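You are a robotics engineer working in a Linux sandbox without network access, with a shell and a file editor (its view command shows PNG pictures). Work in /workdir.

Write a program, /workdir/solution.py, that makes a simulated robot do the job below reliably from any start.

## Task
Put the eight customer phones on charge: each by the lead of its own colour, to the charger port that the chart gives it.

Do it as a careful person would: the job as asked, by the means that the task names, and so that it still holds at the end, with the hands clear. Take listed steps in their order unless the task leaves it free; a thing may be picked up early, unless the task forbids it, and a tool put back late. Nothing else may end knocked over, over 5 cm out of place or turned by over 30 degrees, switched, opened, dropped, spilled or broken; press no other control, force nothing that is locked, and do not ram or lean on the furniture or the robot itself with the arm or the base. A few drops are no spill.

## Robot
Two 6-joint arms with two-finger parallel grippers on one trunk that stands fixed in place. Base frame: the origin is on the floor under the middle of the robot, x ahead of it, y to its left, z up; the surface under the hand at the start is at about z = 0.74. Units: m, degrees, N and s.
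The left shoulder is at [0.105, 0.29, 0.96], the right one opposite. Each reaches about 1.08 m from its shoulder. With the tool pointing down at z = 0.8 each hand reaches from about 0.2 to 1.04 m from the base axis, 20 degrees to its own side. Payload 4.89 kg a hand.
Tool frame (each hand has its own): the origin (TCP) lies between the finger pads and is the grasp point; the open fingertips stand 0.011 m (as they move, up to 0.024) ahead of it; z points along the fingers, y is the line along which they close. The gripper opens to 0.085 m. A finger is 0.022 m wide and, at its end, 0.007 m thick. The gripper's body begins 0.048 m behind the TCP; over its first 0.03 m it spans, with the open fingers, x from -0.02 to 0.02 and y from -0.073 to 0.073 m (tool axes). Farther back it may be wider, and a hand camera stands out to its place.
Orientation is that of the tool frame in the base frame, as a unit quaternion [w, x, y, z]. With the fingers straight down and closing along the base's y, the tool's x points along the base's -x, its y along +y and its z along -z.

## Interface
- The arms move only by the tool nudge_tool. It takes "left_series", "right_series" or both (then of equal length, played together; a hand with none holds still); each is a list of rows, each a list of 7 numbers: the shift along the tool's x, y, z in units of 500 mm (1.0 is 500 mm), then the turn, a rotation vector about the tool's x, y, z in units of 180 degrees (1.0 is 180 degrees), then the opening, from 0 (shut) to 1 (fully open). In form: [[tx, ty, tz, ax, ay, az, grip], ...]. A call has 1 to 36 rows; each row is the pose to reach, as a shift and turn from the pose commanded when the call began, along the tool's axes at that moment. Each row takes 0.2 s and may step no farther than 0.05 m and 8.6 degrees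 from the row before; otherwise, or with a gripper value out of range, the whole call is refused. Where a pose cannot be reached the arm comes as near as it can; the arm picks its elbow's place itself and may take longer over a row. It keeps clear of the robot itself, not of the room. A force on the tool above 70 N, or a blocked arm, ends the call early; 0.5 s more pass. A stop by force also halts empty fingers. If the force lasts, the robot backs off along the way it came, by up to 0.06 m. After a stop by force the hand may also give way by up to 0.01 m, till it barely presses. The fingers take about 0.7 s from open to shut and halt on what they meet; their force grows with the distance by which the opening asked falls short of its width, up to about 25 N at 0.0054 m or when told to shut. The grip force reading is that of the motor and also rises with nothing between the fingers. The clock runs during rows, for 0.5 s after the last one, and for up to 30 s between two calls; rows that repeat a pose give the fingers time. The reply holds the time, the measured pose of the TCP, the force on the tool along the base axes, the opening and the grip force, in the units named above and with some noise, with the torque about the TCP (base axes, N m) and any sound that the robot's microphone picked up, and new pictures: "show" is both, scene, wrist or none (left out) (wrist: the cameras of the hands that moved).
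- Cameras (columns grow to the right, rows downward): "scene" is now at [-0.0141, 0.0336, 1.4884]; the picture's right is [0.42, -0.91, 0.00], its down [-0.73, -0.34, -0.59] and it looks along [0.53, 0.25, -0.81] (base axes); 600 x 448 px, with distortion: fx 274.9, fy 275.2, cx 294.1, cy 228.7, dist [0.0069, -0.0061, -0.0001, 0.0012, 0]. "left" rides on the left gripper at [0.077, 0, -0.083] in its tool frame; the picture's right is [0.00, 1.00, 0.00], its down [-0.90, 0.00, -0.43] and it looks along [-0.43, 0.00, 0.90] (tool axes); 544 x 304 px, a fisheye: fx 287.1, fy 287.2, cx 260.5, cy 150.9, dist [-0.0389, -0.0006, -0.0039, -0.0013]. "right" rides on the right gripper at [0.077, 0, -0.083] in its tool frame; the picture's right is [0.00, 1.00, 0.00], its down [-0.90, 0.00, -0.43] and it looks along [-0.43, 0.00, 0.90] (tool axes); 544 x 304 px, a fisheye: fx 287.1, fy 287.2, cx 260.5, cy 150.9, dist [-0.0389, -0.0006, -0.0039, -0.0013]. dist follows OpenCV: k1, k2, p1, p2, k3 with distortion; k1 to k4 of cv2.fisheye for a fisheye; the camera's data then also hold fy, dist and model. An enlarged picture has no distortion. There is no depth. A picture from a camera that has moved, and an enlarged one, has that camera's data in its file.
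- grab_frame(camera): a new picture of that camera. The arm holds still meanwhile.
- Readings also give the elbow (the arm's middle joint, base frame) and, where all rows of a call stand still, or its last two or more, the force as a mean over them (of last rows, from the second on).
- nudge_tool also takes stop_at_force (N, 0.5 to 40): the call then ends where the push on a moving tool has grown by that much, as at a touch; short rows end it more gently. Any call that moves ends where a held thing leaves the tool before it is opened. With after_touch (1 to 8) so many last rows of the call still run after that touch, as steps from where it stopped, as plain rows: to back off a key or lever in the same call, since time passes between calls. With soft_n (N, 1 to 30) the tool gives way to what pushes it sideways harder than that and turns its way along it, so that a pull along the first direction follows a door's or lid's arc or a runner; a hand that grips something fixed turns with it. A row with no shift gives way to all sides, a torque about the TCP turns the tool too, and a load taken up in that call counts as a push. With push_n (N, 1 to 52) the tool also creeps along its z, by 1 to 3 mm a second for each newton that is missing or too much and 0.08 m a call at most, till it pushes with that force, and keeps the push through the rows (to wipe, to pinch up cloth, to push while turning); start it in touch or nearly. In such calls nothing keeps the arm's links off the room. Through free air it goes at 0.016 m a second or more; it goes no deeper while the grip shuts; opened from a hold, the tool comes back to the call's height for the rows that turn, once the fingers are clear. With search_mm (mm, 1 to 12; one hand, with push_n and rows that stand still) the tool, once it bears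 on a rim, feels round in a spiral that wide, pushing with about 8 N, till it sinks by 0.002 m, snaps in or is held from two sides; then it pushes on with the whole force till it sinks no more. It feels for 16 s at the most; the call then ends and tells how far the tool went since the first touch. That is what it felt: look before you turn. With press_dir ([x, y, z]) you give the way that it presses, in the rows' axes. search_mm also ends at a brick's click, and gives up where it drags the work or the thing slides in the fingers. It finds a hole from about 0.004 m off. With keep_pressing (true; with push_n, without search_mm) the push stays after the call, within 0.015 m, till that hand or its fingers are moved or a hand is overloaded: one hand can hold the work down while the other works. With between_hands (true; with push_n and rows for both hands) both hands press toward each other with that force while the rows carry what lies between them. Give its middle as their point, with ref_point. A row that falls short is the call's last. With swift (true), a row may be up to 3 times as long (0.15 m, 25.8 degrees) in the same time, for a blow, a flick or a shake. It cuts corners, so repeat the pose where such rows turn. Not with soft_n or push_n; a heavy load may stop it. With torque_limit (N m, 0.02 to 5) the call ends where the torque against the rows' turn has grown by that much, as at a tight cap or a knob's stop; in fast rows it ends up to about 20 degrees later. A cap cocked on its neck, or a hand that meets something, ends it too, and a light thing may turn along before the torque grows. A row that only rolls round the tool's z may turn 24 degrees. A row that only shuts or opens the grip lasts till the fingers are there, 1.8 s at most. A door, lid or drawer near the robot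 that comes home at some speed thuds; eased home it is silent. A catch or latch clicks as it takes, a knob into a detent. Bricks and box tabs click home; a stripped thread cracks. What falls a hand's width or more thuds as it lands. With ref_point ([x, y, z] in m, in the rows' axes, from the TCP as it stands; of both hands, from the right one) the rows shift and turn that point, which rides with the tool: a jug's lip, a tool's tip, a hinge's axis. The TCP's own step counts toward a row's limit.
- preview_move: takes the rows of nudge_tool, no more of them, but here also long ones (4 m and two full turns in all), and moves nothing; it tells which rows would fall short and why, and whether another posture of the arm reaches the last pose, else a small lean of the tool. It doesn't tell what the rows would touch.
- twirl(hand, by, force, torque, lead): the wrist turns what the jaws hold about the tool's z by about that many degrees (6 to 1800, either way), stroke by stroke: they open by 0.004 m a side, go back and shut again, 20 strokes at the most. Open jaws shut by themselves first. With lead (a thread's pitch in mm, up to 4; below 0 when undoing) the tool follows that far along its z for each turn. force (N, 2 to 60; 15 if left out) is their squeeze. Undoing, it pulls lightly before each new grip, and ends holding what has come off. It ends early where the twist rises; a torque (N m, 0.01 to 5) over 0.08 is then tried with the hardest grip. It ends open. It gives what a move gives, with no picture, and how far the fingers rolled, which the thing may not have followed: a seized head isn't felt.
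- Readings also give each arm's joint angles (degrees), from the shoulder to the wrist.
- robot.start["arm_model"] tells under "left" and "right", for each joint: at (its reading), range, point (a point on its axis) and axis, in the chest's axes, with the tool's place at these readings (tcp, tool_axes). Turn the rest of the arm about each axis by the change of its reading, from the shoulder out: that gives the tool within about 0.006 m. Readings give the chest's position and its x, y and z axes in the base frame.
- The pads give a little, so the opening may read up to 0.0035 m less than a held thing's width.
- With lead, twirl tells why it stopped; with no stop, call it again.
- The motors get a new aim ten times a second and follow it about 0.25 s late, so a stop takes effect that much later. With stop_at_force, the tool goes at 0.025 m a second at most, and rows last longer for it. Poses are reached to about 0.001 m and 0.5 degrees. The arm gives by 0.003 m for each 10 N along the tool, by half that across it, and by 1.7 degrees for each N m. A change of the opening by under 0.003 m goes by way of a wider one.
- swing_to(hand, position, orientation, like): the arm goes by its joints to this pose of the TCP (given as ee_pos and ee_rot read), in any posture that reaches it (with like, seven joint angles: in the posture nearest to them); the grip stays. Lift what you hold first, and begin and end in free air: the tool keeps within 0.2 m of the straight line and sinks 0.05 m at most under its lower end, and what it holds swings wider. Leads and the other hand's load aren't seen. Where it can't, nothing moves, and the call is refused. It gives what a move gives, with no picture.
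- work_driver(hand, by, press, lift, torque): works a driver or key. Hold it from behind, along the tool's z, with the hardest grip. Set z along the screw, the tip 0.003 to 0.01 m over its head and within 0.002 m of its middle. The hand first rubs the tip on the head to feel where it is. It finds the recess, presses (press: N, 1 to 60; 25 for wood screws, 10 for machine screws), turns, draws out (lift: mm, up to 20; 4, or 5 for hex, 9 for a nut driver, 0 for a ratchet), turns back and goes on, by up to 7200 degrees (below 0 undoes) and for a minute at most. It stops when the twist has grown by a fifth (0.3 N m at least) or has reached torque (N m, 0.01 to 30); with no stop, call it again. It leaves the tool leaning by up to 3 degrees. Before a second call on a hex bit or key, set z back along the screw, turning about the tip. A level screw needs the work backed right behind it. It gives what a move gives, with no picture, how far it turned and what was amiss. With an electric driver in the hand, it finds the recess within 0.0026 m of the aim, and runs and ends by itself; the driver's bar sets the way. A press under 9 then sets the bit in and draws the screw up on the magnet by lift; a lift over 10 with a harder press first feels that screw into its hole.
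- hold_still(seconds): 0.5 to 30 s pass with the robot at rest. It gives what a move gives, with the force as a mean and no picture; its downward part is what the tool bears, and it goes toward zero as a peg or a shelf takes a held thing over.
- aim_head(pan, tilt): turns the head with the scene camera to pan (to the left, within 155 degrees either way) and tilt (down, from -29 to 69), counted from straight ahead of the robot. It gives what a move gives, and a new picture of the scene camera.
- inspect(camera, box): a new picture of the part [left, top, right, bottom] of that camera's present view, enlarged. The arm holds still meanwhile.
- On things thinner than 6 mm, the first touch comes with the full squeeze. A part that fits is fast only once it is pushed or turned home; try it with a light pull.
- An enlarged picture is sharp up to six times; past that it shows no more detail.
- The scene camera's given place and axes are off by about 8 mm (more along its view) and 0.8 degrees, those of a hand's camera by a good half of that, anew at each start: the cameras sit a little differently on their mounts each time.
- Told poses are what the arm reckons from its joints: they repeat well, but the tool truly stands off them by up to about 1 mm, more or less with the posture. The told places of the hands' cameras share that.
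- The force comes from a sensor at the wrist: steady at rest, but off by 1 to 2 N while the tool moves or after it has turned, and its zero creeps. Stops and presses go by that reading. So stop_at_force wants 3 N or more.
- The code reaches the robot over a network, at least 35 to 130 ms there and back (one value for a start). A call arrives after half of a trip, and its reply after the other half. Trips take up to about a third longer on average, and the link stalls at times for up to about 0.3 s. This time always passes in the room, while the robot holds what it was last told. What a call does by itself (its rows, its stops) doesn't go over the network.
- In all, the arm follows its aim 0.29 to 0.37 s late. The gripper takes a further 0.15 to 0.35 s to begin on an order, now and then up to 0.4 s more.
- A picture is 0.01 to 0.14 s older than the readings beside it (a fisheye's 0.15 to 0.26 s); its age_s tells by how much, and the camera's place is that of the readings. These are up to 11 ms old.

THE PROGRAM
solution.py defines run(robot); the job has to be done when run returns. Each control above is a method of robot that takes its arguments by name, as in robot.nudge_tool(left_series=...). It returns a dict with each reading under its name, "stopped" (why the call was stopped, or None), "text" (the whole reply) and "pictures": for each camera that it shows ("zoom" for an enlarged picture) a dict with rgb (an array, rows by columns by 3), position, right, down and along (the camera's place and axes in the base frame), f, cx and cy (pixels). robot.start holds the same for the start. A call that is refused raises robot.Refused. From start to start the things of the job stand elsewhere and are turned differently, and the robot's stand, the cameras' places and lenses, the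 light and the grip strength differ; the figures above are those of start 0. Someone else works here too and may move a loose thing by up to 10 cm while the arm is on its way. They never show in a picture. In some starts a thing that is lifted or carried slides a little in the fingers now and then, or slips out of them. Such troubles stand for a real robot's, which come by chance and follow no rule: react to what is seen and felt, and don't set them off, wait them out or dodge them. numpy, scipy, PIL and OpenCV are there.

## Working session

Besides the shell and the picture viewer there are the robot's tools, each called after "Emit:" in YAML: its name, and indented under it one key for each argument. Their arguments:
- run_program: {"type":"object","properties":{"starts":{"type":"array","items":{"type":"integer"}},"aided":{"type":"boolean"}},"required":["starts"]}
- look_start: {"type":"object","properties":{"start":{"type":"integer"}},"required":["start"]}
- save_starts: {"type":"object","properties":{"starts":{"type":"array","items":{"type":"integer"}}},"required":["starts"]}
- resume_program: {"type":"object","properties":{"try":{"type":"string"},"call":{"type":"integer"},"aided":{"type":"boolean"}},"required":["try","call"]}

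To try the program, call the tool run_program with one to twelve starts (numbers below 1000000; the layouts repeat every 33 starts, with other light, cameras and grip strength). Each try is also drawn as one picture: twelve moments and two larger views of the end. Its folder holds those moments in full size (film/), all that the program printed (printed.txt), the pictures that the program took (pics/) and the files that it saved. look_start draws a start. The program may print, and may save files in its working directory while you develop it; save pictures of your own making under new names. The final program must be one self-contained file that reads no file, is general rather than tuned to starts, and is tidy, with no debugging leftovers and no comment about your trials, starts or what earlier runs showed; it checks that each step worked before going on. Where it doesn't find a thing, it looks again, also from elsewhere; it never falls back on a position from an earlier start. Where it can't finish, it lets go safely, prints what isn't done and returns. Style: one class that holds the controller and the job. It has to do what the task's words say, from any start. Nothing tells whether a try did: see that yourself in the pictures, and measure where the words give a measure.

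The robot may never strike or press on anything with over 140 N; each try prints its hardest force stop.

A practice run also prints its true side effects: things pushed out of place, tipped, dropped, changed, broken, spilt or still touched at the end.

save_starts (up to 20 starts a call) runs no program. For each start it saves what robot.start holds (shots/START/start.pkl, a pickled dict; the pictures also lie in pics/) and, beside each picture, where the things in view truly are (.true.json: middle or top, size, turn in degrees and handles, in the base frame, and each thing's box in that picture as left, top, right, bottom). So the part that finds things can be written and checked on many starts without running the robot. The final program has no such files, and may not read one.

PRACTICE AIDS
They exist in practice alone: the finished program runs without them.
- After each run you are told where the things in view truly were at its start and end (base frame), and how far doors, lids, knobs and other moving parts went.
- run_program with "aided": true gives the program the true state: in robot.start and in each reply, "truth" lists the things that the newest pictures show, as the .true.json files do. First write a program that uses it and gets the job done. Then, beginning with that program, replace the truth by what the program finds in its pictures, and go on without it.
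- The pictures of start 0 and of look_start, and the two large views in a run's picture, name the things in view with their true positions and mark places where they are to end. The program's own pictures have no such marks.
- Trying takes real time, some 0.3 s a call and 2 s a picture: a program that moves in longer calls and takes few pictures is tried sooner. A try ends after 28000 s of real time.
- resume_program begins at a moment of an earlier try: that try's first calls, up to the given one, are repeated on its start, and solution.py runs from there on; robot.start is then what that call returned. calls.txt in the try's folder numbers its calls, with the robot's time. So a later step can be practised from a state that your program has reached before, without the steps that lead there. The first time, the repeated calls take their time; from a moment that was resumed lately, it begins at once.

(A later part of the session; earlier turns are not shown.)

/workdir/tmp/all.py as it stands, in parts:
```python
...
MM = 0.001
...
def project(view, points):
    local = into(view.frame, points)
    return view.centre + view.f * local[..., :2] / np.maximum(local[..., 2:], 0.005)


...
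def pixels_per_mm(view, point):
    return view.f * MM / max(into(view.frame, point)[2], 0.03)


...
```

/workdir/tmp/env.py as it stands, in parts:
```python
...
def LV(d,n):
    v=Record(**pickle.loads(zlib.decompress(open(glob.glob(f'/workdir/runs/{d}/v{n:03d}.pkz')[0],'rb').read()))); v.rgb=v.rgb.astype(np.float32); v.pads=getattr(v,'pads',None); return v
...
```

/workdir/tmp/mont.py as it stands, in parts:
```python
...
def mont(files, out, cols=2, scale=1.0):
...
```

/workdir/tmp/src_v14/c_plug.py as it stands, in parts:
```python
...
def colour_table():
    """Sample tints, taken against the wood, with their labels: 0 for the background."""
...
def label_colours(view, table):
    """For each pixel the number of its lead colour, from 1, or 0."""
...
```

View /workdir/tmp/a.png

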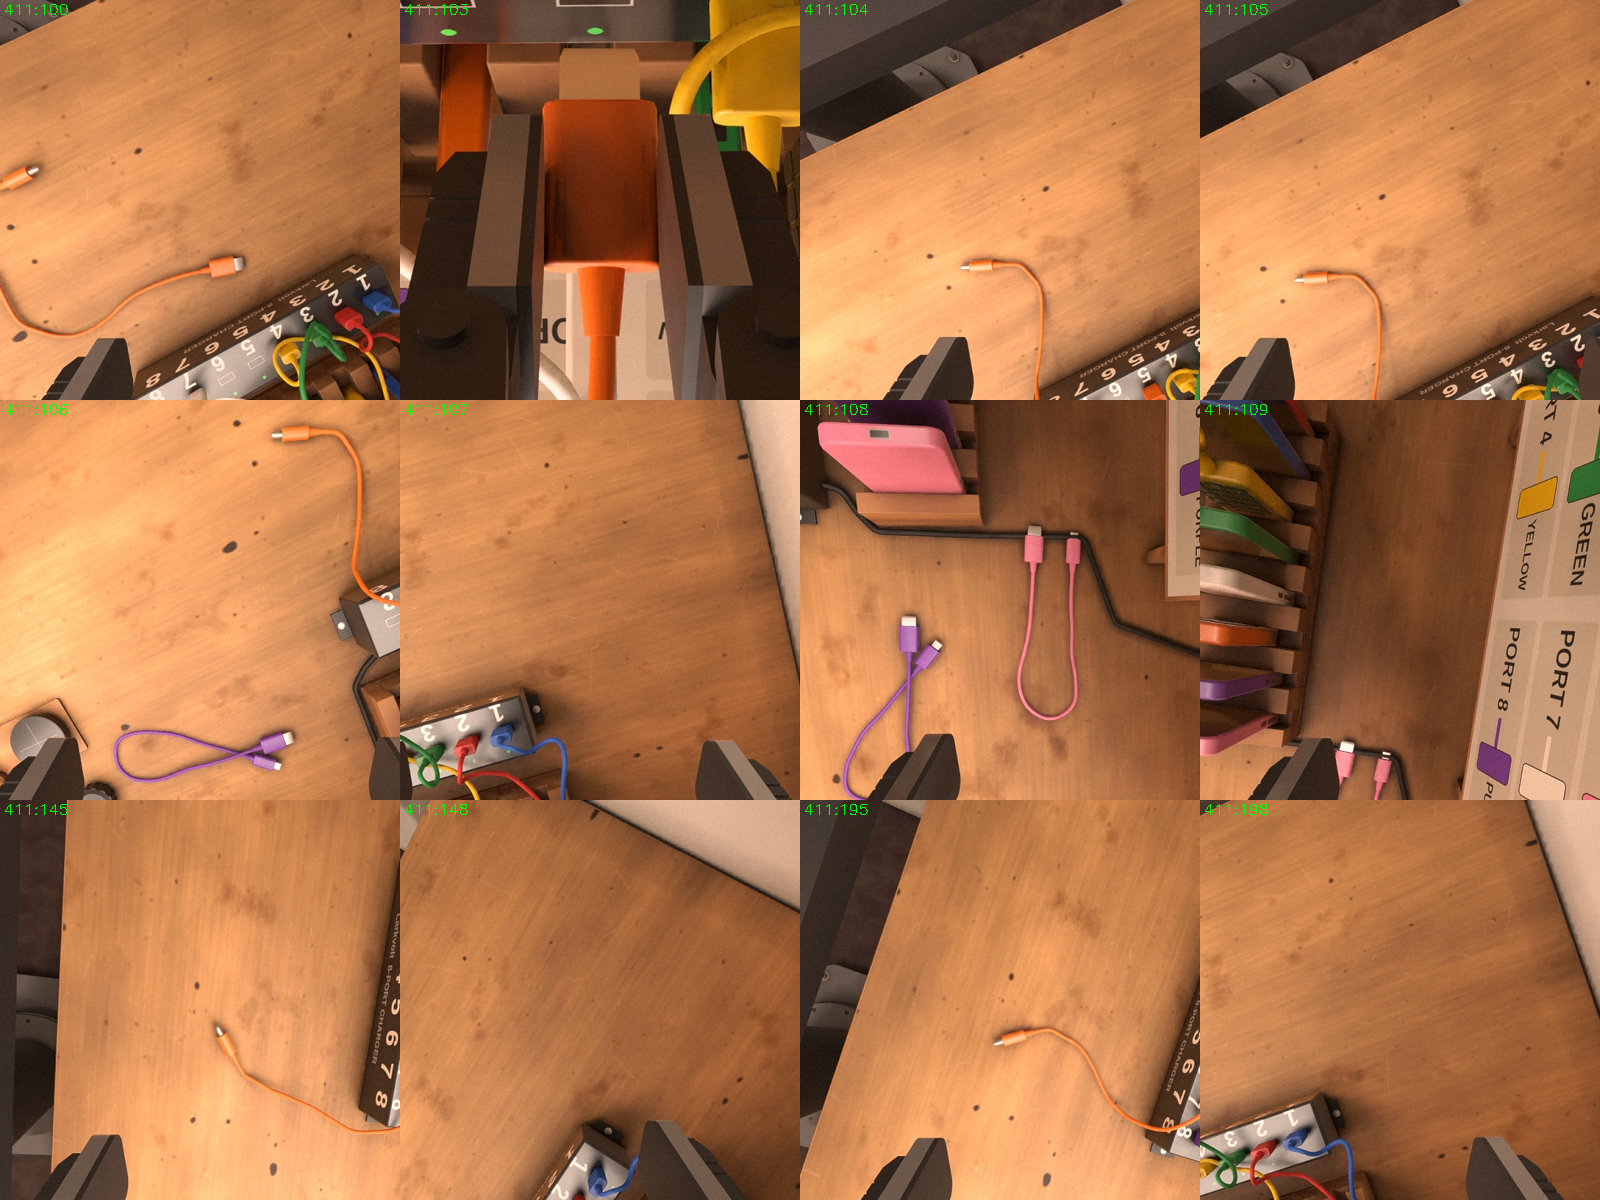

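```bash
cd /workdir; sed -n 1,125p src/b_vis.py; grep -n "^def " src/b_vis.py src/c_plug.py; cat tmp/env.py; sed -n '/def look_past_glare/,/taking plugs/p' src/e_main.py
```

```text
# ---------------------------------------------------------------- pictures

def project(view, points):
    local = into(view.frame, points)
    return view.centre + view.f * local[..., :2] / np.maximum(local[..., 2:], 0.005)


def on_level(view, pixels, height):
    """Where the rays through these pixels meet a level plane."""
    flat = (np.asarray(pixels, float) - view.centre) / view.f
    rays = np.concatenate([flat, np.ones_like(flat[..., :1])], -1) @ view.frame[:3, :3].T
    return view.frame[:3, 3] + rays * (height - view.frame[2, 3]) / np.minimum(rays[..., 2:], -0.01)


def pixels_per_mm(view, point):
    return view.f * MM / max(into(view.frame, point)[2], 0.03)


def sample(image, pixels, outside=0.0):
    """The image's values at pixel positions of any shape."""
    flat = np.asarray(pixels, np.float32).reshape(-1, 2)
    padded = np.resize(flat, (len(flat) // 512 + 1, 512, 2))
    values = cv2.remap(image, padded, None, cv2.INTER_LINEAR, borderValue=(outside,) * 4)
    return values.reshape(-1, *image.shape[2:])[:len(flat)].reshape(
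        np.shape(pixels)[:-1] + image.shape[2:])


def in_picture(view, pixels, margin=2):
    size = np.array(view.rgb.shape[1::-1])
    return ((pixels > margin) & (pixels < size - 1 - margin)).all(-1)


def tint(rgb):
    """Logarithmic colour: red against green, blue against green, and brightness."""
    log = np.log(np.asarray(rgb, np.float32) + 8)
    return np.stack([log[..., 0] - log[..., 1], log[..., 2] - log[..., 1], log.mean(-1)], -1)


def spot_station(view):
    """The station's rough pose: a grey box on bare wood with a row of gaudy phones behind."""
    colours = tint(cv2.GaussianBlur(view.rgb, (0, 0), 1.0))
    desk = project(view, grid(np.linspace(0.4, 0.6, 20), np.linspace(-0.3, 0.5, 40), [DESK_HEIGHT]))
    off = colours - np.median(sample(colours, desk[in_picture(view, desk)]), 0)
    unlike_wood = np.linalg.norm(off[..., :2], axis=-1)
    unlike_grey = np.linalg.norm(off[..., :2] + tint(WOOD)[:2], axis=-1)
    along = np.linspace(-0.12, 0.12, 25)
    features = (
        (np.clip(-off[..., 2] / 0.6, 0, 1), grid([-0.026], along, [0.008, 0.025, 0.055])),
        (np.clip((unlike_wood - unlike_grey) / 0.2, 0, 1), grid([-0.015, 0.015], along, [0.062])),
        (np.clip(np.minimum(unlike_wood, unlike_grey) / 0.4, 0, 1),
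         grid([0.078, 0.11], along, [0.12, 0.14])),
        (np.clip(1 - unlike_wood / 0.3, 0, 1), grid([-0.045, -0.06], along, [0.0])),
        (np.clip(1 - unlike_wood / 0.3, 0, 1), grid([-0.026], [-0.15, 0.145], [0.02, 0.04, 0.06])))
    places = grid(np.arange(0.35, 0.9, 0.005), np.arange(-0.2, 0.55, 0.005), [DESK_HEIGHT])
    best, found = 0.0, None
    for yaw in range(-12, 13, 3):
        score = sum(sample(image.astype(np.float32),
                           project(view, places[:, None] + points @ turned(yaw).T)).mean(1)
                    for image, points in features) / len(features)
        if score.max() > best:
            best, found = score.max(), pose(places[score.argmax()], turned(yaw))
    return found, best


def lens_pixel(lens, ray):
    """The pixel of a camera's plain picture that looks along a ray in the camera's axes."""
    side = np.hypot(*ray[:2]) + 1e-9
    radius = side / ray[2]
    if "fisheye" in lens.get("model", ""):
        angle = np.arctan2(side, ray[2])
        radius = angle * np.polyval([*lens["dist"][::-1], 1], angle ** 2)
    return np.array([lens["cx"], lens["cy"]]) + lens["f"] * radius * ray[:2] / side


def view_of(picture):
    told = pose(picture["position"], np.array([picture[k] for k in ("right", "down", "along")]).T)
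    return Record(rgb=np.asarray(picture["rgb"], np.float32), f=picture["f"], told=told, frame=told,
                  centre=np.array([picture["cx"], picture["cy"]]), pads=None)


def name_colours(view, points, slack):
    """Which of the eight colours is at each of eight points, and the worst mismatch."""
    wanted = tint([colour.rgb for colour in COLOURS.values()])
    tints = tint(cv2.GaussianBlur(view.rgb, (0, 0), 1.0))
    steps = np.linspace(-slack, slack, 21) / MM * pixels_per_mm(view, points.mean(0))
    answers = []
    for seen in sample(tints, project(view, points) + grid(steps, steps)[:, None]):
        unlike = np.linalg.norm(
            ((seen - seen.mean(0))[:, None] - (wanted - wanted.mean(0))) * [1, 1, 0.5], axis=-1)
        pairs = linear_sum_assignment(unlike ** 2)
        answers.append((unlike[pairs].max(), [list(COLOURS)[k] for k in pairs[1]]))
    return min(answers)[::-1]


def hidden_pixels(view, solids):
    """The pixels that these convex solids cover; each is given by its corners."""
    hidden = np.zeros(view.rgb.shape[:2], np.uint8)
    for corners in solids:
        depths = into(view.frame, corners)[:, 2] - 0.02
        cuts = [a + (b - a) * ahead / (ahead - behind)
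                for (a, ahead), (b, behind) in product(zip(corners, depths), repeat=2)
                if ahead > 0 >= behind]
        if depths.max() > 0:
            pixels = project(view, np.vstack([corners[depths > 0], *cuts]))
            cv2.fillConvexPoly(hidden, cv2.convexHull(pixels.astype(np.int32)), 1)
    return cv2.dilate(hidden, np.ones((5, 5))) > 0


def beyond_desk(view):
    """The pixels that look past the desk's edges."""
    pixels = np.dstack(np.indices(view.rgb.shape[:2])[::-1])
    return box_distance(on_level(view, pixels, 0.0), [DESK]) > MM


def find_lamps(view, height):
    """The pixels of all small bright green dots."""
    size = view.f * 0.0028 / np.linalg.norm(
        on_level(view, np.array(view.rgb.shape[1::-1]) / 2, height) - view.frame[:3, 3])
    reach = int(max(5, size * 1.2))
    smooth = cv2.GaussianBlur(view.rgb, (0, 0), reach / 5)
    green = smooth[..., 1] - (smooth[..., 0] + smooth[..., 2]) / 2
    kernel = np.ones((2 * reach + 1,) * 2, np.uint8)
    dots = cv2.morphologyEx(green, cv2.MORPH_TOPHAT, kernel)
    found = []
    for row, col in np.argwhere((dots == cv2.dilate(dots, kernel)) & (dots > 12) & (green > 8)):
src/b_vis.py:3:def project(view, points):
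src/b_vis.py:8:def on_level(view, pixels, height):
src/b_vis.py:15:def pixels_per_mm(view, point):
src/b_vis.py:19:def sample(image, pixels, outside=0.0):
src/b_vis.py:28:def in_picture(view, pixels, margin=2):
src/b_vis.py:33:def tint(rgb):
src/b_vis.py:39:def spot_station(view):
src/b_vis.py:65:def lens_pixel(lens, ray):
src/b_vis.py:75:def view_of(picture):
src/b_vis.py:81:def name_colours(view, points, slack):
src/b_vis.py:95:def hidden_pixels(view, solids):
src/b_vis.py:109:def beyond_desk(view):
src/b_vis.py:115:def find_lamps(view, height):
src/b_vis.py:135:def match_lamp_row(view, pixels, rough):
src/b_vis.py:147:def match_lamps(view, pixels, station):
src/b_vis.py:154:def spot_fingertip(view, tip):
src/b_vis.py:168:def adjust(sightings, fingers, station):
src/c_plug.py:3:def colour_table():
src/c_plug.py:28:def label_colours(view, table):
src/c_plug.py:47:def colour_mask(view, label, point):
src/c_plug.py:56:def ring(x, width, thick, corner):
src/c_plug.py:64:def plug_parts(shape):
src/c_plug.py:78:def about_middle(frames, shape, six):
src/c_plug.py:83:def plug_outline(view, shape, frame):
src/c_plug.py:111:def plug_likeness(views, masks, shape, frames):
src/c_plug.py:141:def search_plug(views, masks, shape, guess, spread, random):
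src/c_plug.py:154:def spot_plugs(view, label, shape, random):
src/c_plug.py:178:def trace_lead(view, label):
src/c_plug.py:189:def straight_stretches(places, random):
src/c_plug.py:202:def edge_offsets(view, pixels, normals, reach):
src/c_plug.py:218:def fit_plug(views, shape, guess, spread, reaches=(1.5, 0.9, 0.5, 0.35)):
src/c_plug.py:250:def measure_plug(views, label, shape, guess, random):
src/c_plug.py:264:def spot_socket(view, place, shape):
src/c_plug.py:279:def standing_share(view, end):
import glob,sys,pickle,zlib,time
exec(compile(''.join(open(f).read() for f in sorted(glob.glob('/workdir/src/[a-y]_*.py'))),'/workdir/tmp/all.py','exec'))
exec(open('/workdir/tmp/dv.py').read())
np.set_printoptions(suppress=True,linewidth=200)
def LV(d,n):
    v=Record(**pickle.loads(zlib.decompress(open(glob.glob(f'/workdir/runs/{d}/v{n:03d}.pkz')[0],'rb').read()))); v.rgb=v.rgb.astype(np.float32); v.pads=getattr(v,'pads',None); return v
def E(F): return '(%.1f %.1f %.1f | %.0f %.0f %.0f)' % (*F[:3, 3] * 1000, *(Rotation.from_matrix(F[:3, :3] @ turned(0, 0.001)).as_euler('ZYX', degrees=True)))
def BGR(v,t=''):
    im=v.rgb[...,::-1].astype(np.uint8).copy(); cv2.putText(im,str(t),(5,22),0,.8,(0,255,0),2); return im

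def D(A, B): G = np.linalg.inv(A) @ B; return '(%.1f %.1f %.1f | %.1f %.1f %.1f)' % (*G[:3, 3] * 1000, *np.degrees(Rotation.from_matrix(G[:3, :3]).as_rotvec()))
def JOBFOR(n):
    exec(open('/workdir/tmp/fake.py').read(),globals())
    f=Fake(n); j=PhoneCharger(f); j.station=dict.fromkeys(j.station,f.S)
    for h in HANDS: f.T[h]=pose(PARKED[h],FINGERS_DOWN)
    j.reading=f.reply(); j.read_job(); return f,j
def WHY(j,hand,F,opening):
    q=j.joints(hand,F)
    if not ((q>JOINT_LOW)&(q<JOINT_HIGH)).all(): return 'J'+''.join(str(i+1) for i in range(6) if not JOINT_LOW[i]<q[i]<JOINT_HIGH[i])
    b=tool_balls(opening); t=out_of(F,b[:,:3]); a,r=arm_balls(hand,q); a=into(j.station[hand],a)[:18]
    P=np.vstack([t,a]); R=np.r_[b[:12,3],b[12:,3]+2*MM,r[:18]+.01]; names=['pad']*12+['fing']*10+['body']*6+['cam']*2+['conn']*2+['wrist']*8+['fore']*7+['elbow']*3
    boxes=dict(desk=[DESK],wall=WALLS[:1],back=WALLS[1:],charger=[CHARGER],rack=[RACK],chart=CHART,feet=FURNITURE[-4:-2],other=FURNITURE[-2:],phones=j.phones()); out=[]
    for k,bx in boxes.items():
        d=box_distance(P,bx)-R
        if k=='desk': d[:12]=1
        if d.min()<0: out.append('%s/%s%.0f'%(names[d.argmin()],k,d.min()*1000))
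    return ','.join(out) or 'ok%.0f'%(j.room(hand,F[None],opening)[0][0]*1000)
import re
def JOBRUN(d,upto=None):
    f,j=JOBFOR(0); L=open(f'/workdir/runs/{d}/log.txt').read()
    a=[float(x) for x in re.search(r'calibrated left \(([^)]*)\)',L).group(1).replace('|','').split()]
    S=pose(np.array(a[:3])/1000,turned(a[5])); j.station=dict.fromkeys(j.station,S)
    for e in j.ends:
        if (e.colour,e.name)==upto: break
        e.seated=upto and Record()
    return j,e
def HELD(d,n):
    M=pickle.load(open(f'/workdir/runs/{d}/marks.pkl','rb')); m=[m for m in M if n in m[0]][-1]; v=LV(d,n); return np.linalg.inv(v.tool)@m[2],v.width
    def look_past_glare(self, end, view):
        """A slanting picture of a lead, if any: from above a plug may shine like the wood."""
        trace = trace_lead(view, end.label)
        slanting = self.survey(trace.mean(0) if len(trace) else view.spot, [(28, 38)])
        return [slanting] if slanting else []

    # ------------------------------------------------------------ taking plugs up
```

```bash
cd /workdir; sed -n '/^def spot_plugs/,/^def [a-z_]*(.*PLACEHOLDER/p' src/c_plug.py | head -80; sh tmp/lg3.sh 031_start411 319 760 | grep -E "spotted v(9[1-7]|10[4-6]|14[5-7]|19[5-7]|12[3-9]) " | cut -c1-150
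```

```text
def spot_plugs(view, label, shape, random):
    """The likeliest poses of such a plug on the desk, each with its likeness."""
    middle = on_level(view, np.array(view.labels.shape[::-1]) / 2, 0.0)
    mask, per_mm = colour_mask(view, label, middle), pixels_per_mm(view, middle)
    depth = cv2.distanceTransform((mask > 0.5).astype(np.uint8), cv2.DIST_L2, 5) / per_mm
    pixels = np.argwhere((depth > 3) & (depth > cv2.dilate(depth, np.ones((5, 5))) - 0.7))[:, ::-1]
    if not len(pixels):
        return []
    places = on_level(view, random.permutation(pixels)[:300], 5 * MM)
    rots = turned(np.arange(0, 360, 15)[:, None], 0, np.array([0, 90])).reshape(-1, 3, 3)
    frames = (pose(places[:, None], rots) @ pose([shape.length / 2, 0, 0])).reshape(-1, 4, 4)
    score, found = plug_likeness([view], [mask], shape, frames), []
    while len(found) < 3 and score.max() > 0.4:
        plug, likeness = search_plug([view], [mask], shape, frames[score.argmax()],
                                     np.array([2 * MM, MM, MM, 0.1, 0.07, 0.07]), random)
        yaw, _, roll = Rotation.from_matrix(plug[:3, :3]).as_euler("ZYX", degrees=True)
        middle = on_level(view, project(view, out_of(plug, [-shape.length / 2, 0, 0])), 5 * MM)
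        found.append((likeness, pose(middle, turned(yaw, 0, 90 * round(roll / 90)))
                      @ pose([shape.length / 2, 0, 0])))
        for spot in (places[score.argmax() // len(rots)], middle):
            score[np.repeat(np.linalg.norm(places - spot, axis=1), len(rots)) < 0.016] = 0
    return found


def trace_lead(view, label):
    """The places on the desk that the largest patch of this colour covers; none if it is small."""
    mask = cv2.morphologyEx(np.uint8(view.labels == label), cv2.MORPH_OPEN, np.ones((2, 2)))
    patches = cv2.connectedComponents(cv2.dilate(mask, np.ones((15, 15))))[1] * mask
    largest = 1 + np.bincount(patches.ravel(), minlength=2)[1:].argmax()
    places = on_level(view, np.argwhere(patches == largest)[:, ::-1], CABLE.round)
    if len(places) and len(places) > 200 * pixels_per_mm(view, places[0]) ** 2:
        return places
    return places[:0]


def straight_stretches(places, random):
    """Poses, as of plugs, of straight bits of cable; first single strands that are near a plug."""
    tree, found = cKDTree(places), []
    plug = places[tree.query_ball_point(places, 6 * MM, return_length=True).argmax()]
    for place in random.permutation(places)[:60]:
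        near = places[tree.query_ball_point(place, 0.014)]
        _, spread, axes = np.linalg.svd((near - near.mean(0)) / np.sqrt(len(near)), False)
        if spread[0] > 7 * MM and spread[1] < 3 * MM and np.linalg.norm(place - plug) > 0.04:
            frame = pose(near.mean(0), turned(bearing_of(axes[0]))) @ pose([CABLE.length / 2, 0, 0])
            found.append(((spread[1] > 2.1 * MM) + np.linalg.norm(place - plug), frame))
    return [frame for _, frame in sorted(found, key=lambda stretch: stretch[0])]


def edge_offsets(view, pixels, normals, reach):
    """For each outline point, how far out the nearest strong edge lies and how strong it is."""
    steps = np.arange(-reach - 2, reach + 2.1, 0.5)
    along = normals[:, ::-1] * [1, -1]
    lines = pixels[:, None] + steps[:, None] * normals[:, None]
    profile = sum(sample(view.rgb, lines + s * along[:, None]) for s in (-1.5, 0, 1.5)) / 3
    slope = ndimage.gaussian_filter1d(profile, 1.8, axis=1, order=1)
    grey = slope.mean(-1, keepdims=True)
    strength = np.linalg.norm(grey + 2 * (slope - grey), axis=-1)
    peaks = (strength[:, 1:-1] >= strength[:, :-2]) & (strength[:, 1:-1] > strength[:, 2:])
    pick = 1 + (peaks * np.sqrt(strength[:, 1:-1]) * np.exp(-(steps[1:-1] / reach) ** 2)).argmax(1)
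    before, at, after = (strength[np.arange(len(pick)), pick + k] for k in (-1, 0, 1))
    fine = np.clip((after - before) / np.maximum(2 * at - before - after, 1e-6) / 2, -1, 1)
    return steps[pick] + 0.5 * fine, at * peaks.any(1)


def fit_plug(views, shape, guess, spread, reaches=(1.5, 0.9, 0.5, 0.35)):
    """Draws the plug's outline onto the edges. Gives the pose and the share that lies on one."""
    def placed(six):
        return about_middle(guess, shape, six[:6] * spread)

    def misses(unknowns):
        frame, slack = placed(unknowns), 0.12 * unknowns[6:].reshape(-1, 2)
        return np.concatenate([
            (((project(view, out_of(frame, points)) - edge) / per_mm + shift) * normals).sum(1)
            for view, shift, (points, edge, normals, per_mm) in zip(views, slack, seen)])

    eye = np.eye(6 + 2 * len(views))
    unknowns = 0 * eye[0]
    for reach in reaches:
        seen, weights, frame = [], [], placed(unknowns)
        for view in views:
340 659 spotted v92 w17 0.86(-166.9 -120.5 5.0 | 120 0 90)
340 659 spotted v92 w10 0.90(-165.7 -120.3 5.0 | 113 0 -0)
359 694 spotted v97 w17 0.75(-205.1 -53.0 5.0 | 57 0 90)
359 694 spotted v97 w10 0.68(-204.8 -54.4 5.0 | 54 0 0)
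399 777 spotted v106 w10 0.60(-172.3 -114.8 5.0 | -115 0 0) 0.52(-142.8 -67.8 5.0 | 53 0 0)
460 892 spotted v123 w17 0.50(-175.2 -112.5 5.0 | -58 0 90)
460 892 spotted v123 w10 0.50(-175.5 -110.2 5.0 | -56 0 0) 0.52(-179.4 -61.7 5.0 | -138 0 0)
462 894 spotted v124 w17 0.46(-188.5 -80.8 5.0 | 104 0 90)
462 894 spotted v124 w10 0.45(-188.4 -83.0 5.0 | 106 0 -0)
464 896 spotted v124 w17 0.46(-187.4 -80.9 5.0 | 102 0 90)
464 896 spotted v124 w10 0.45(-186.8 -87.2 5.0 | 106 0 0)
464 896 spotted v125 w17 0.66(-242.7 -136.7 5.0 | -132 0 90) 0.61(-177.8 -52.0 5.0 | -159 0 90)
464 896 spotted v125 w10 0.61(-244.9 -136.5 5.0 | -136 0 -0) 0.57(-177.3 -51.8 5.0 | -159 0 0)
477 925 spotted v126 w17 0.61(-72.6 -270.8 5.0 | 20 0 90)
477 925 spotted v126 w10 0.58(-70.9 -276.1 5.0 | 9 0 0)
479 927 spotted v127 w17 0.59(-73.2 -270.6 5.0 | 20 0 90)
479 927 spotted v127 w10 0.58(-71.9 -276.1 5.0 | 10 0 0)
481 929 spotted v127 w17 0.59(-73.5 -270.3 5.0 | 21 0 90)
481 929 spotted v127 w10 0.58(-71.9 -276.1 5.0 | 10 0 0)
566 1103 spotted v147 w10 0.53(-190.4 -55.5 5.0 | 137 0 0)
585 1146 spotted v147 w17 0.85(83.5 -230.8 5.0 | 84 0 0) 0.76(106.1 -252.4 5.0 | 40 0 90)
585 1146 spotted v147 w13 0.75(105.2 -252.1 5.0 | 45 0 0) 0.65(82.0 -231.7 5.0 | 81 0 0) 0.53(69.3 -299.5 5.0 | -118 0 90)
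585 1146 spotted v129 w17 0.73(88.6 -251.9 5.0 | 71 -0 90)
585 1146 spotted v129 w13 0.76(89.6 -251.5 5.0 | 67 0 90) 0.61(73.6 -288.0 5.0 | -120 0 90)
585 1146 spotted v128 w17 0.74(79.2 -230.6 5.0 | 94 0 0) 0.62(78.5 -256.9 5.0 | 179 0 0)
585 1146 spotted v128 w13 0.66(79.1 -231.4 5.0 | 90 0 -0) 0.55(78.5 -258.4 5.0 | -177 0 90)
585 1146 spotted v125 w17 0.79(101.8 -250.2 5.0 | 38 0 0) 0.73(77.8 -229.7 5.0 | 98 0 0)
585 1146 spotted v125 w13 0.71(78.8 -230.4 5.0 | 93 0 90) 0.77(100.0 -250.2 5.0 | 46 0 90) 0.66(85.9 -283.7 5.0 | 9 0 -0)
585 1146 spotted v92 w17 0.83(81.7 -231.7 5.0 | 84 0 90) 0.82(105.0 -250.6 5.0 | 47 0 90) 0.69(78.4 -272.2 5.0 | -149 0 90)
585 1146 spotted v92 w13 0.76(103.9 -251.8 5.0 | 46 0 0) 0.71(81.6 -230.6 5.0 | 81 0 0) 0.60(76.5 -275.1 5.0 | -150 0 90)
725 1417 spotted v196 w10 0.59(-199.0 -78.7 5.0 | -142 0 0)
727 1419 spotted v197 w10 0.53(-122.0 -58.1 5.0 | 135 0 0)
```

```bash
cd /workdir; sed -n 1,55p src/c_plug.py; sed -n 111,153p src/c_plug.py; sed -n 250,263p src/c_plug.py; cat > tmp/g1.py <<'EOF'
exec(open('tmp/env.py').read())
# python tmp/g1.py RUN n:x:y ...  crops with orange labels
ims=[]; tb=colour_table()
for a in sys.argv[2:]:
    n,x,y=map(int,a.split(':')); v=LV(sys.argv[1],n); v.colours=label_colours(v,tb); v.labels=v.colours*~v.hidden
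    c=project(v,np.array([x,y,5])*MM); h=int(32*pixels_per_mm(v,np.array([x,y,5])*MM))
    cr=lambda im:cv2.resize(cv2.getRectSubPix(np.float32(im),(2*h,2*h),tuple(c)),(200,200),interpolation=cv2.INTER_NEAREST)
    im=cr(v.rgb); m=cr(v.labels==6)>.5; o=im.copy(); o[m]=(0,0,255); im=np.vstack([im,o])[...,::-1].astype(np.uint8).copy(); cv2.putText(im,str(n),(3,14),0,.5,(0,255,0),1); ims.append(im)
    print(n,'wood',np.median(v.rgb[~v.hidden],0),'local',np.median(cr(v.rgb).reshape(-1,3),0),'clipped %.2f'%(v.rgb[...,0]>250).mean(),'ppm %.1f'%(h/32))
mont(ims,'tmp/a.png',8,1)
EOF
python tmp/g1.py 031_start411 104:-168:-105 105:-168:-105 106:-168:-105 145:-182:-63 146:-182:-63 147:-182:-63 195:-190:-72 196:-190:-72 91:-162:-130 92:-162:-130 96:-208:-64 97:-208:-64 123:-180:-100 124:-187:-90 125:-237:-128 126:-82:-275
```

```text
# ---------------------------------------------------------------- leads and plugs in pictures

def colour_table():
    """Sample tints, taken against the wood, with their labels: 0 for the background."""
    def light(rgb):
        return (np.array(rgb, float) / 255) ** 2.2

    wood, rows = light(WOOD), []
    for shade in (0.08, 0.15, 0.3, 0.5, 0.7, 1.0, 1.4):
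        grain = [(160, 112, 76), (138, 100, 76)] if shade <= 1 else []
        rows += [(0, shade * (light(rgb) + sheen)) for sheen in (0, 0.06)
                 for rgb in (WOOD, (160, 124, 78), *grain)]
    rows += [(0, light(np.array(cast) * grey)) for grey in (8, 20, 35, 55, 80, 105)
             for cast in ((1, 1, 1), (0.92, 1, 1.15), (1.15, 1, 0.88))]
    for label, (name, colour) in enumerate(COLOURS.items(), 1):
        fringe, *shares = (0.08, 0.3, 0.6, 1) if name == "white" else (0.25, 0.7, 1)
        rows += [(0, shade * (fringe * light(colour.rgb) + (1 - fringe) * wood))
                 for shade in (0.6, 1)]
        rows += [(label, shade * (share * light(colour.rgb) + (1 - share) * wood + sheen))
                 for shade, share, sheen in product((0.35, 0.5, 0.7, 1, 1.4), shares, (0, 0.05))]
        rows += [(label, light(rgb)) for rgb in GLOSS_AND_SHADE.get(name, ())]
    tints = tint(255 * np.array([value for _, value in rows]) ** (1 / 2.2)) - tint(WOOD)
    cells = grid(*[np.arange(-TINT_CELLS, TINT_CELLS) + 0.5] * 3) * TINT_STEP
    nearest = cKDTree(tints * [1, 1, 0.5]).query(cells * [1, 1, 0.5])[1]
    return np.array([label for label, _ in rows], np.uint8)[nearest].reshape((2 * TINT_CELLS,) * 3)


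def label_colours(view, table):
    """For each pixel the number of its lead colour, from 1, or 0."""
    overexposed = np.float32(view.rgb > 250)
    tints = tint(cv2.GaussianBlur(view.rgb + 15 * overexposed, (0, 0), 0.8))
    wood, desk = tint(WOOD), ~view.hidden | (view.hidden.mean() > 0.95)
    for reach in (0.3, 0.2, 0.15):
        like = desk & (np.linalg.norm(tints[..., :2] - wood[:2], axis=-1) < reach)
        like &= tints[..., 2] > np.percentile(tints[desk, 2], 75) - 0.7
        if like.mean() < 0.02:
            return np.zeros(like.shape, np.uint8)
        wood = np.median(tints[like], 0)
    small = cv2.resize(np.dstack([(tints - wood) * like[..., None], like]).astype(np.float32),
                       (32, 32), interpolation=cv2.INTER_AREA)
    small = cv2.GaussianBlur(small, (0, 0), 2.5)
    tints -= wood + cv2.resize(small[..., :3] / (small[..., 3:] + 0.01), like.shape[::-1])
    cells = np.clip(np.floor(tints / TINT_STEP) + TINT_CELLS, 0, 2 * TINT_CELLS - 1).astype(int)
    return cv2.medianBlur(table[cells[..., 0], cells[..., 1], cells[..., 2]], 3)


def colour_mask(view, label, point):
    """1 where the picture shows that colour, with soft edges at the scale of the point."""
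    per_mm = pixels_per_mm(view, point)
    kernel = cv2.getStructuringElement(cv2.MORPH_ELLIPSE, (2 * round(1.2 * per_mm) + 1,) * 2)
    mask = cv2.morphologyEx((view.labels == label).astype(np.uint8), cv2.MORPH_CLOSE, kernel)
    mask = np.where(view.hidden, 0.4, mask * (view.labels > 0))
    return cv2.GaussianBlur(mask.astype(np.float32), (0, 0), 0.6 * per_mm)


def plug_likeness(views, masks, shape, frames):
    """How well plug poses match the masks of its colour: 1 at best."""
    score, place, axis = 0.0, frames[:, :3, 3], frames[:, :3, 0]
    for view, mask in zip(views, masks):
        rim = max(1.1, 2.2 / pixels_per_mm(view, place[0])) * MM
        sight = unit(place - view.frame[:3, 3])
        across = unit(np.cross(axis, sight))

        def reach(way):
            return (abs((way * frames[:, :3, 1]).sum(1)) * (shape.width / 2 - shape.round)
                    + abs((way * frames[:, :3, 2]).sum(1)) * (shape.thick / 2 - shape.round)
                    + shape.round)

        half, slant = reach(across), np.minimum(abs((axis * sight).sum(1)), 0.9)
        end = (reach(np.cross(axis, across)) * slant + rim) / np.sqrt(1 - slant ** 2)
        rear, zero = -shape.length, 0 * half
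        stations = np.linspace(-MM, rear + MM, 5)
        inner = [(x + zero, s * (half - MM)) for x in stations for s in (-1, -0.5, 0.5, 1)]
        inner += [(rear - x * MM + zero, zero) for x in (3, 5, 7, 9, 11)]
        outer = [(x + zero, s * (half + rim)) for x in stations for s in (-1, 1)]
        outer += [(end + shape.pale * shape.tip[-1, 0], s * half) for s in (-0.6, -0.2, 0.2, 0.6)]
        outer += [(end + MM, s * (half - 0.5 * MM)) for s in (-1, 1)]
        outer += [(rear - end - x * MM, s * (SLEEVE.wide + rim) + zero)
                  for x in (0, 1.5, 4) for s in (-1, 1)]
        for sign, spots in ((1, inner), (-1, outer)):
            points = np.array([place + x[:, None] * axis + y[:, None] * across for x, y in spots])
            score = score + sign * sample(mask, project(view, points)).mean(0)
    return score / len(views)


def search_plug(views, masks, shape, guess, spread, random):
    """The best matching pose near a guess; spread is along and about the plug's own axes."""
    best, body = guess[None], plug_parts(shape)[0][::3]
    for scale in (1.0, 0.7, 0.5, 0.35, 0.25, 0.17, 0.1, 0.05):
        tries = np.vstack([best, about_middle(best[random.integers(len(best), size=1200)], shape,
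                                              random.normal(size=(1200, 6)) * spread * scale)])
        lowest = carried(tries, body)[..., 2].min(1)
        score = (plug_likeness(views, masks, shape, tries) - 0.25 * tries[:, 2, 0] ** 2
                 - np.maximum(-30 * (lowest + MM), np.minimum(4 * abs(lowest), 0.06)))
        best = tries[np.argsort(-score)[:25]]
    return best[0], score.max()


def measure_plug(views, label, shape, guess, random):
    """The pose of a plug that lies near the guess, and the share of its outline that is seen."""
    masks = [colour_mask(view, label, guess[:3, 3]) for view in views]
    spread = np.array([5 * MM, 5 * MM, 5 * MM, 0.5, 0.2, 0.25])
    rough, likeness = max(
        (search_plug(views, masks, shape, about_middle(guess, shape, [0, 0, 0, 0, 0, turn]),
                     spread * wider, random) for turn, wider in ((0, 1), (0, 2.5), (np.pi, 1.5))),
        key=lambda found: found[1])
    if likeness < 0.5:
        return rough, 0.0
    return max((fit_plug(views, shape, rough @ pose(rot=turned(roll=roll)), spread)
                for roll in (0, -25, 25, -50, 50, 90)), key=lambda found: found[1])


104 wood [227. 151.  94.] local [253.35037 174.46988 113.45616] clipped 0.22 ppm 1.4
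105 wood [214. 141.  86.] local [253.39076 174.63464 113.57895] clipped 0.14 ppm 1.4
106 wood [243. 163. 104.] local [233.03207 151.00066  89.99979] clipped 0.34 ppm 1.6
145 wood [221. 147.  91.] local [246.94772 166.06265 106.6254 ] clipped 0.17 ppm 1.4
146 wood [206. 136.  82.] local [238.81607  160.55106  103.261475] clipped 0.07 ppm 1.4
147 wood [242. 162. 103.] local [215.40305 139.9167   81.2778 ] clipped 0.31 ppm 1.7
195 wood [212. 140.  85.] local [234.01562 154.50516  95.07046] clipped 0.10 ppm 1.4
196 wood [187. 122.  74.] local [211.81918 140.0578   86.83775] clipped 0.00 ppm 1.4
91 wood [244. 165. 105.] local [216.68167 142.31833  85.70418] clipped 0.31 ppm 1.3
92 wood [253. 176. 112.] local [242.29666 156.694    93.63811] clipped 0.57 ppm 1.2
96 wood [230. 153.  96.] local [232.81772 153.51926  94.55093] clipped 0.21 ppm 1.3
97 wood [232. 156. 100.] local [240.41275 159.51387  99.5603 ] clipped 0.19 ppm 1.3
123 wood [205. 135.  83.] local [231.64795 151.97916  97.37416] clipped 0.03 ppm 1.3
124 wood [233. 156.  98.] local [239.3074  157.93652 100.4189 ] clipped 0.26 ppm 1.4
125 wood [243. 164. 107.] local [252.32648 174.34134 116.36255] clipped 0.32 ppm 1.5
126 wood [229. 153.  97.] local [231.80017 156.07016 101.04515] clipped 0.12 ppm 1.4
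```

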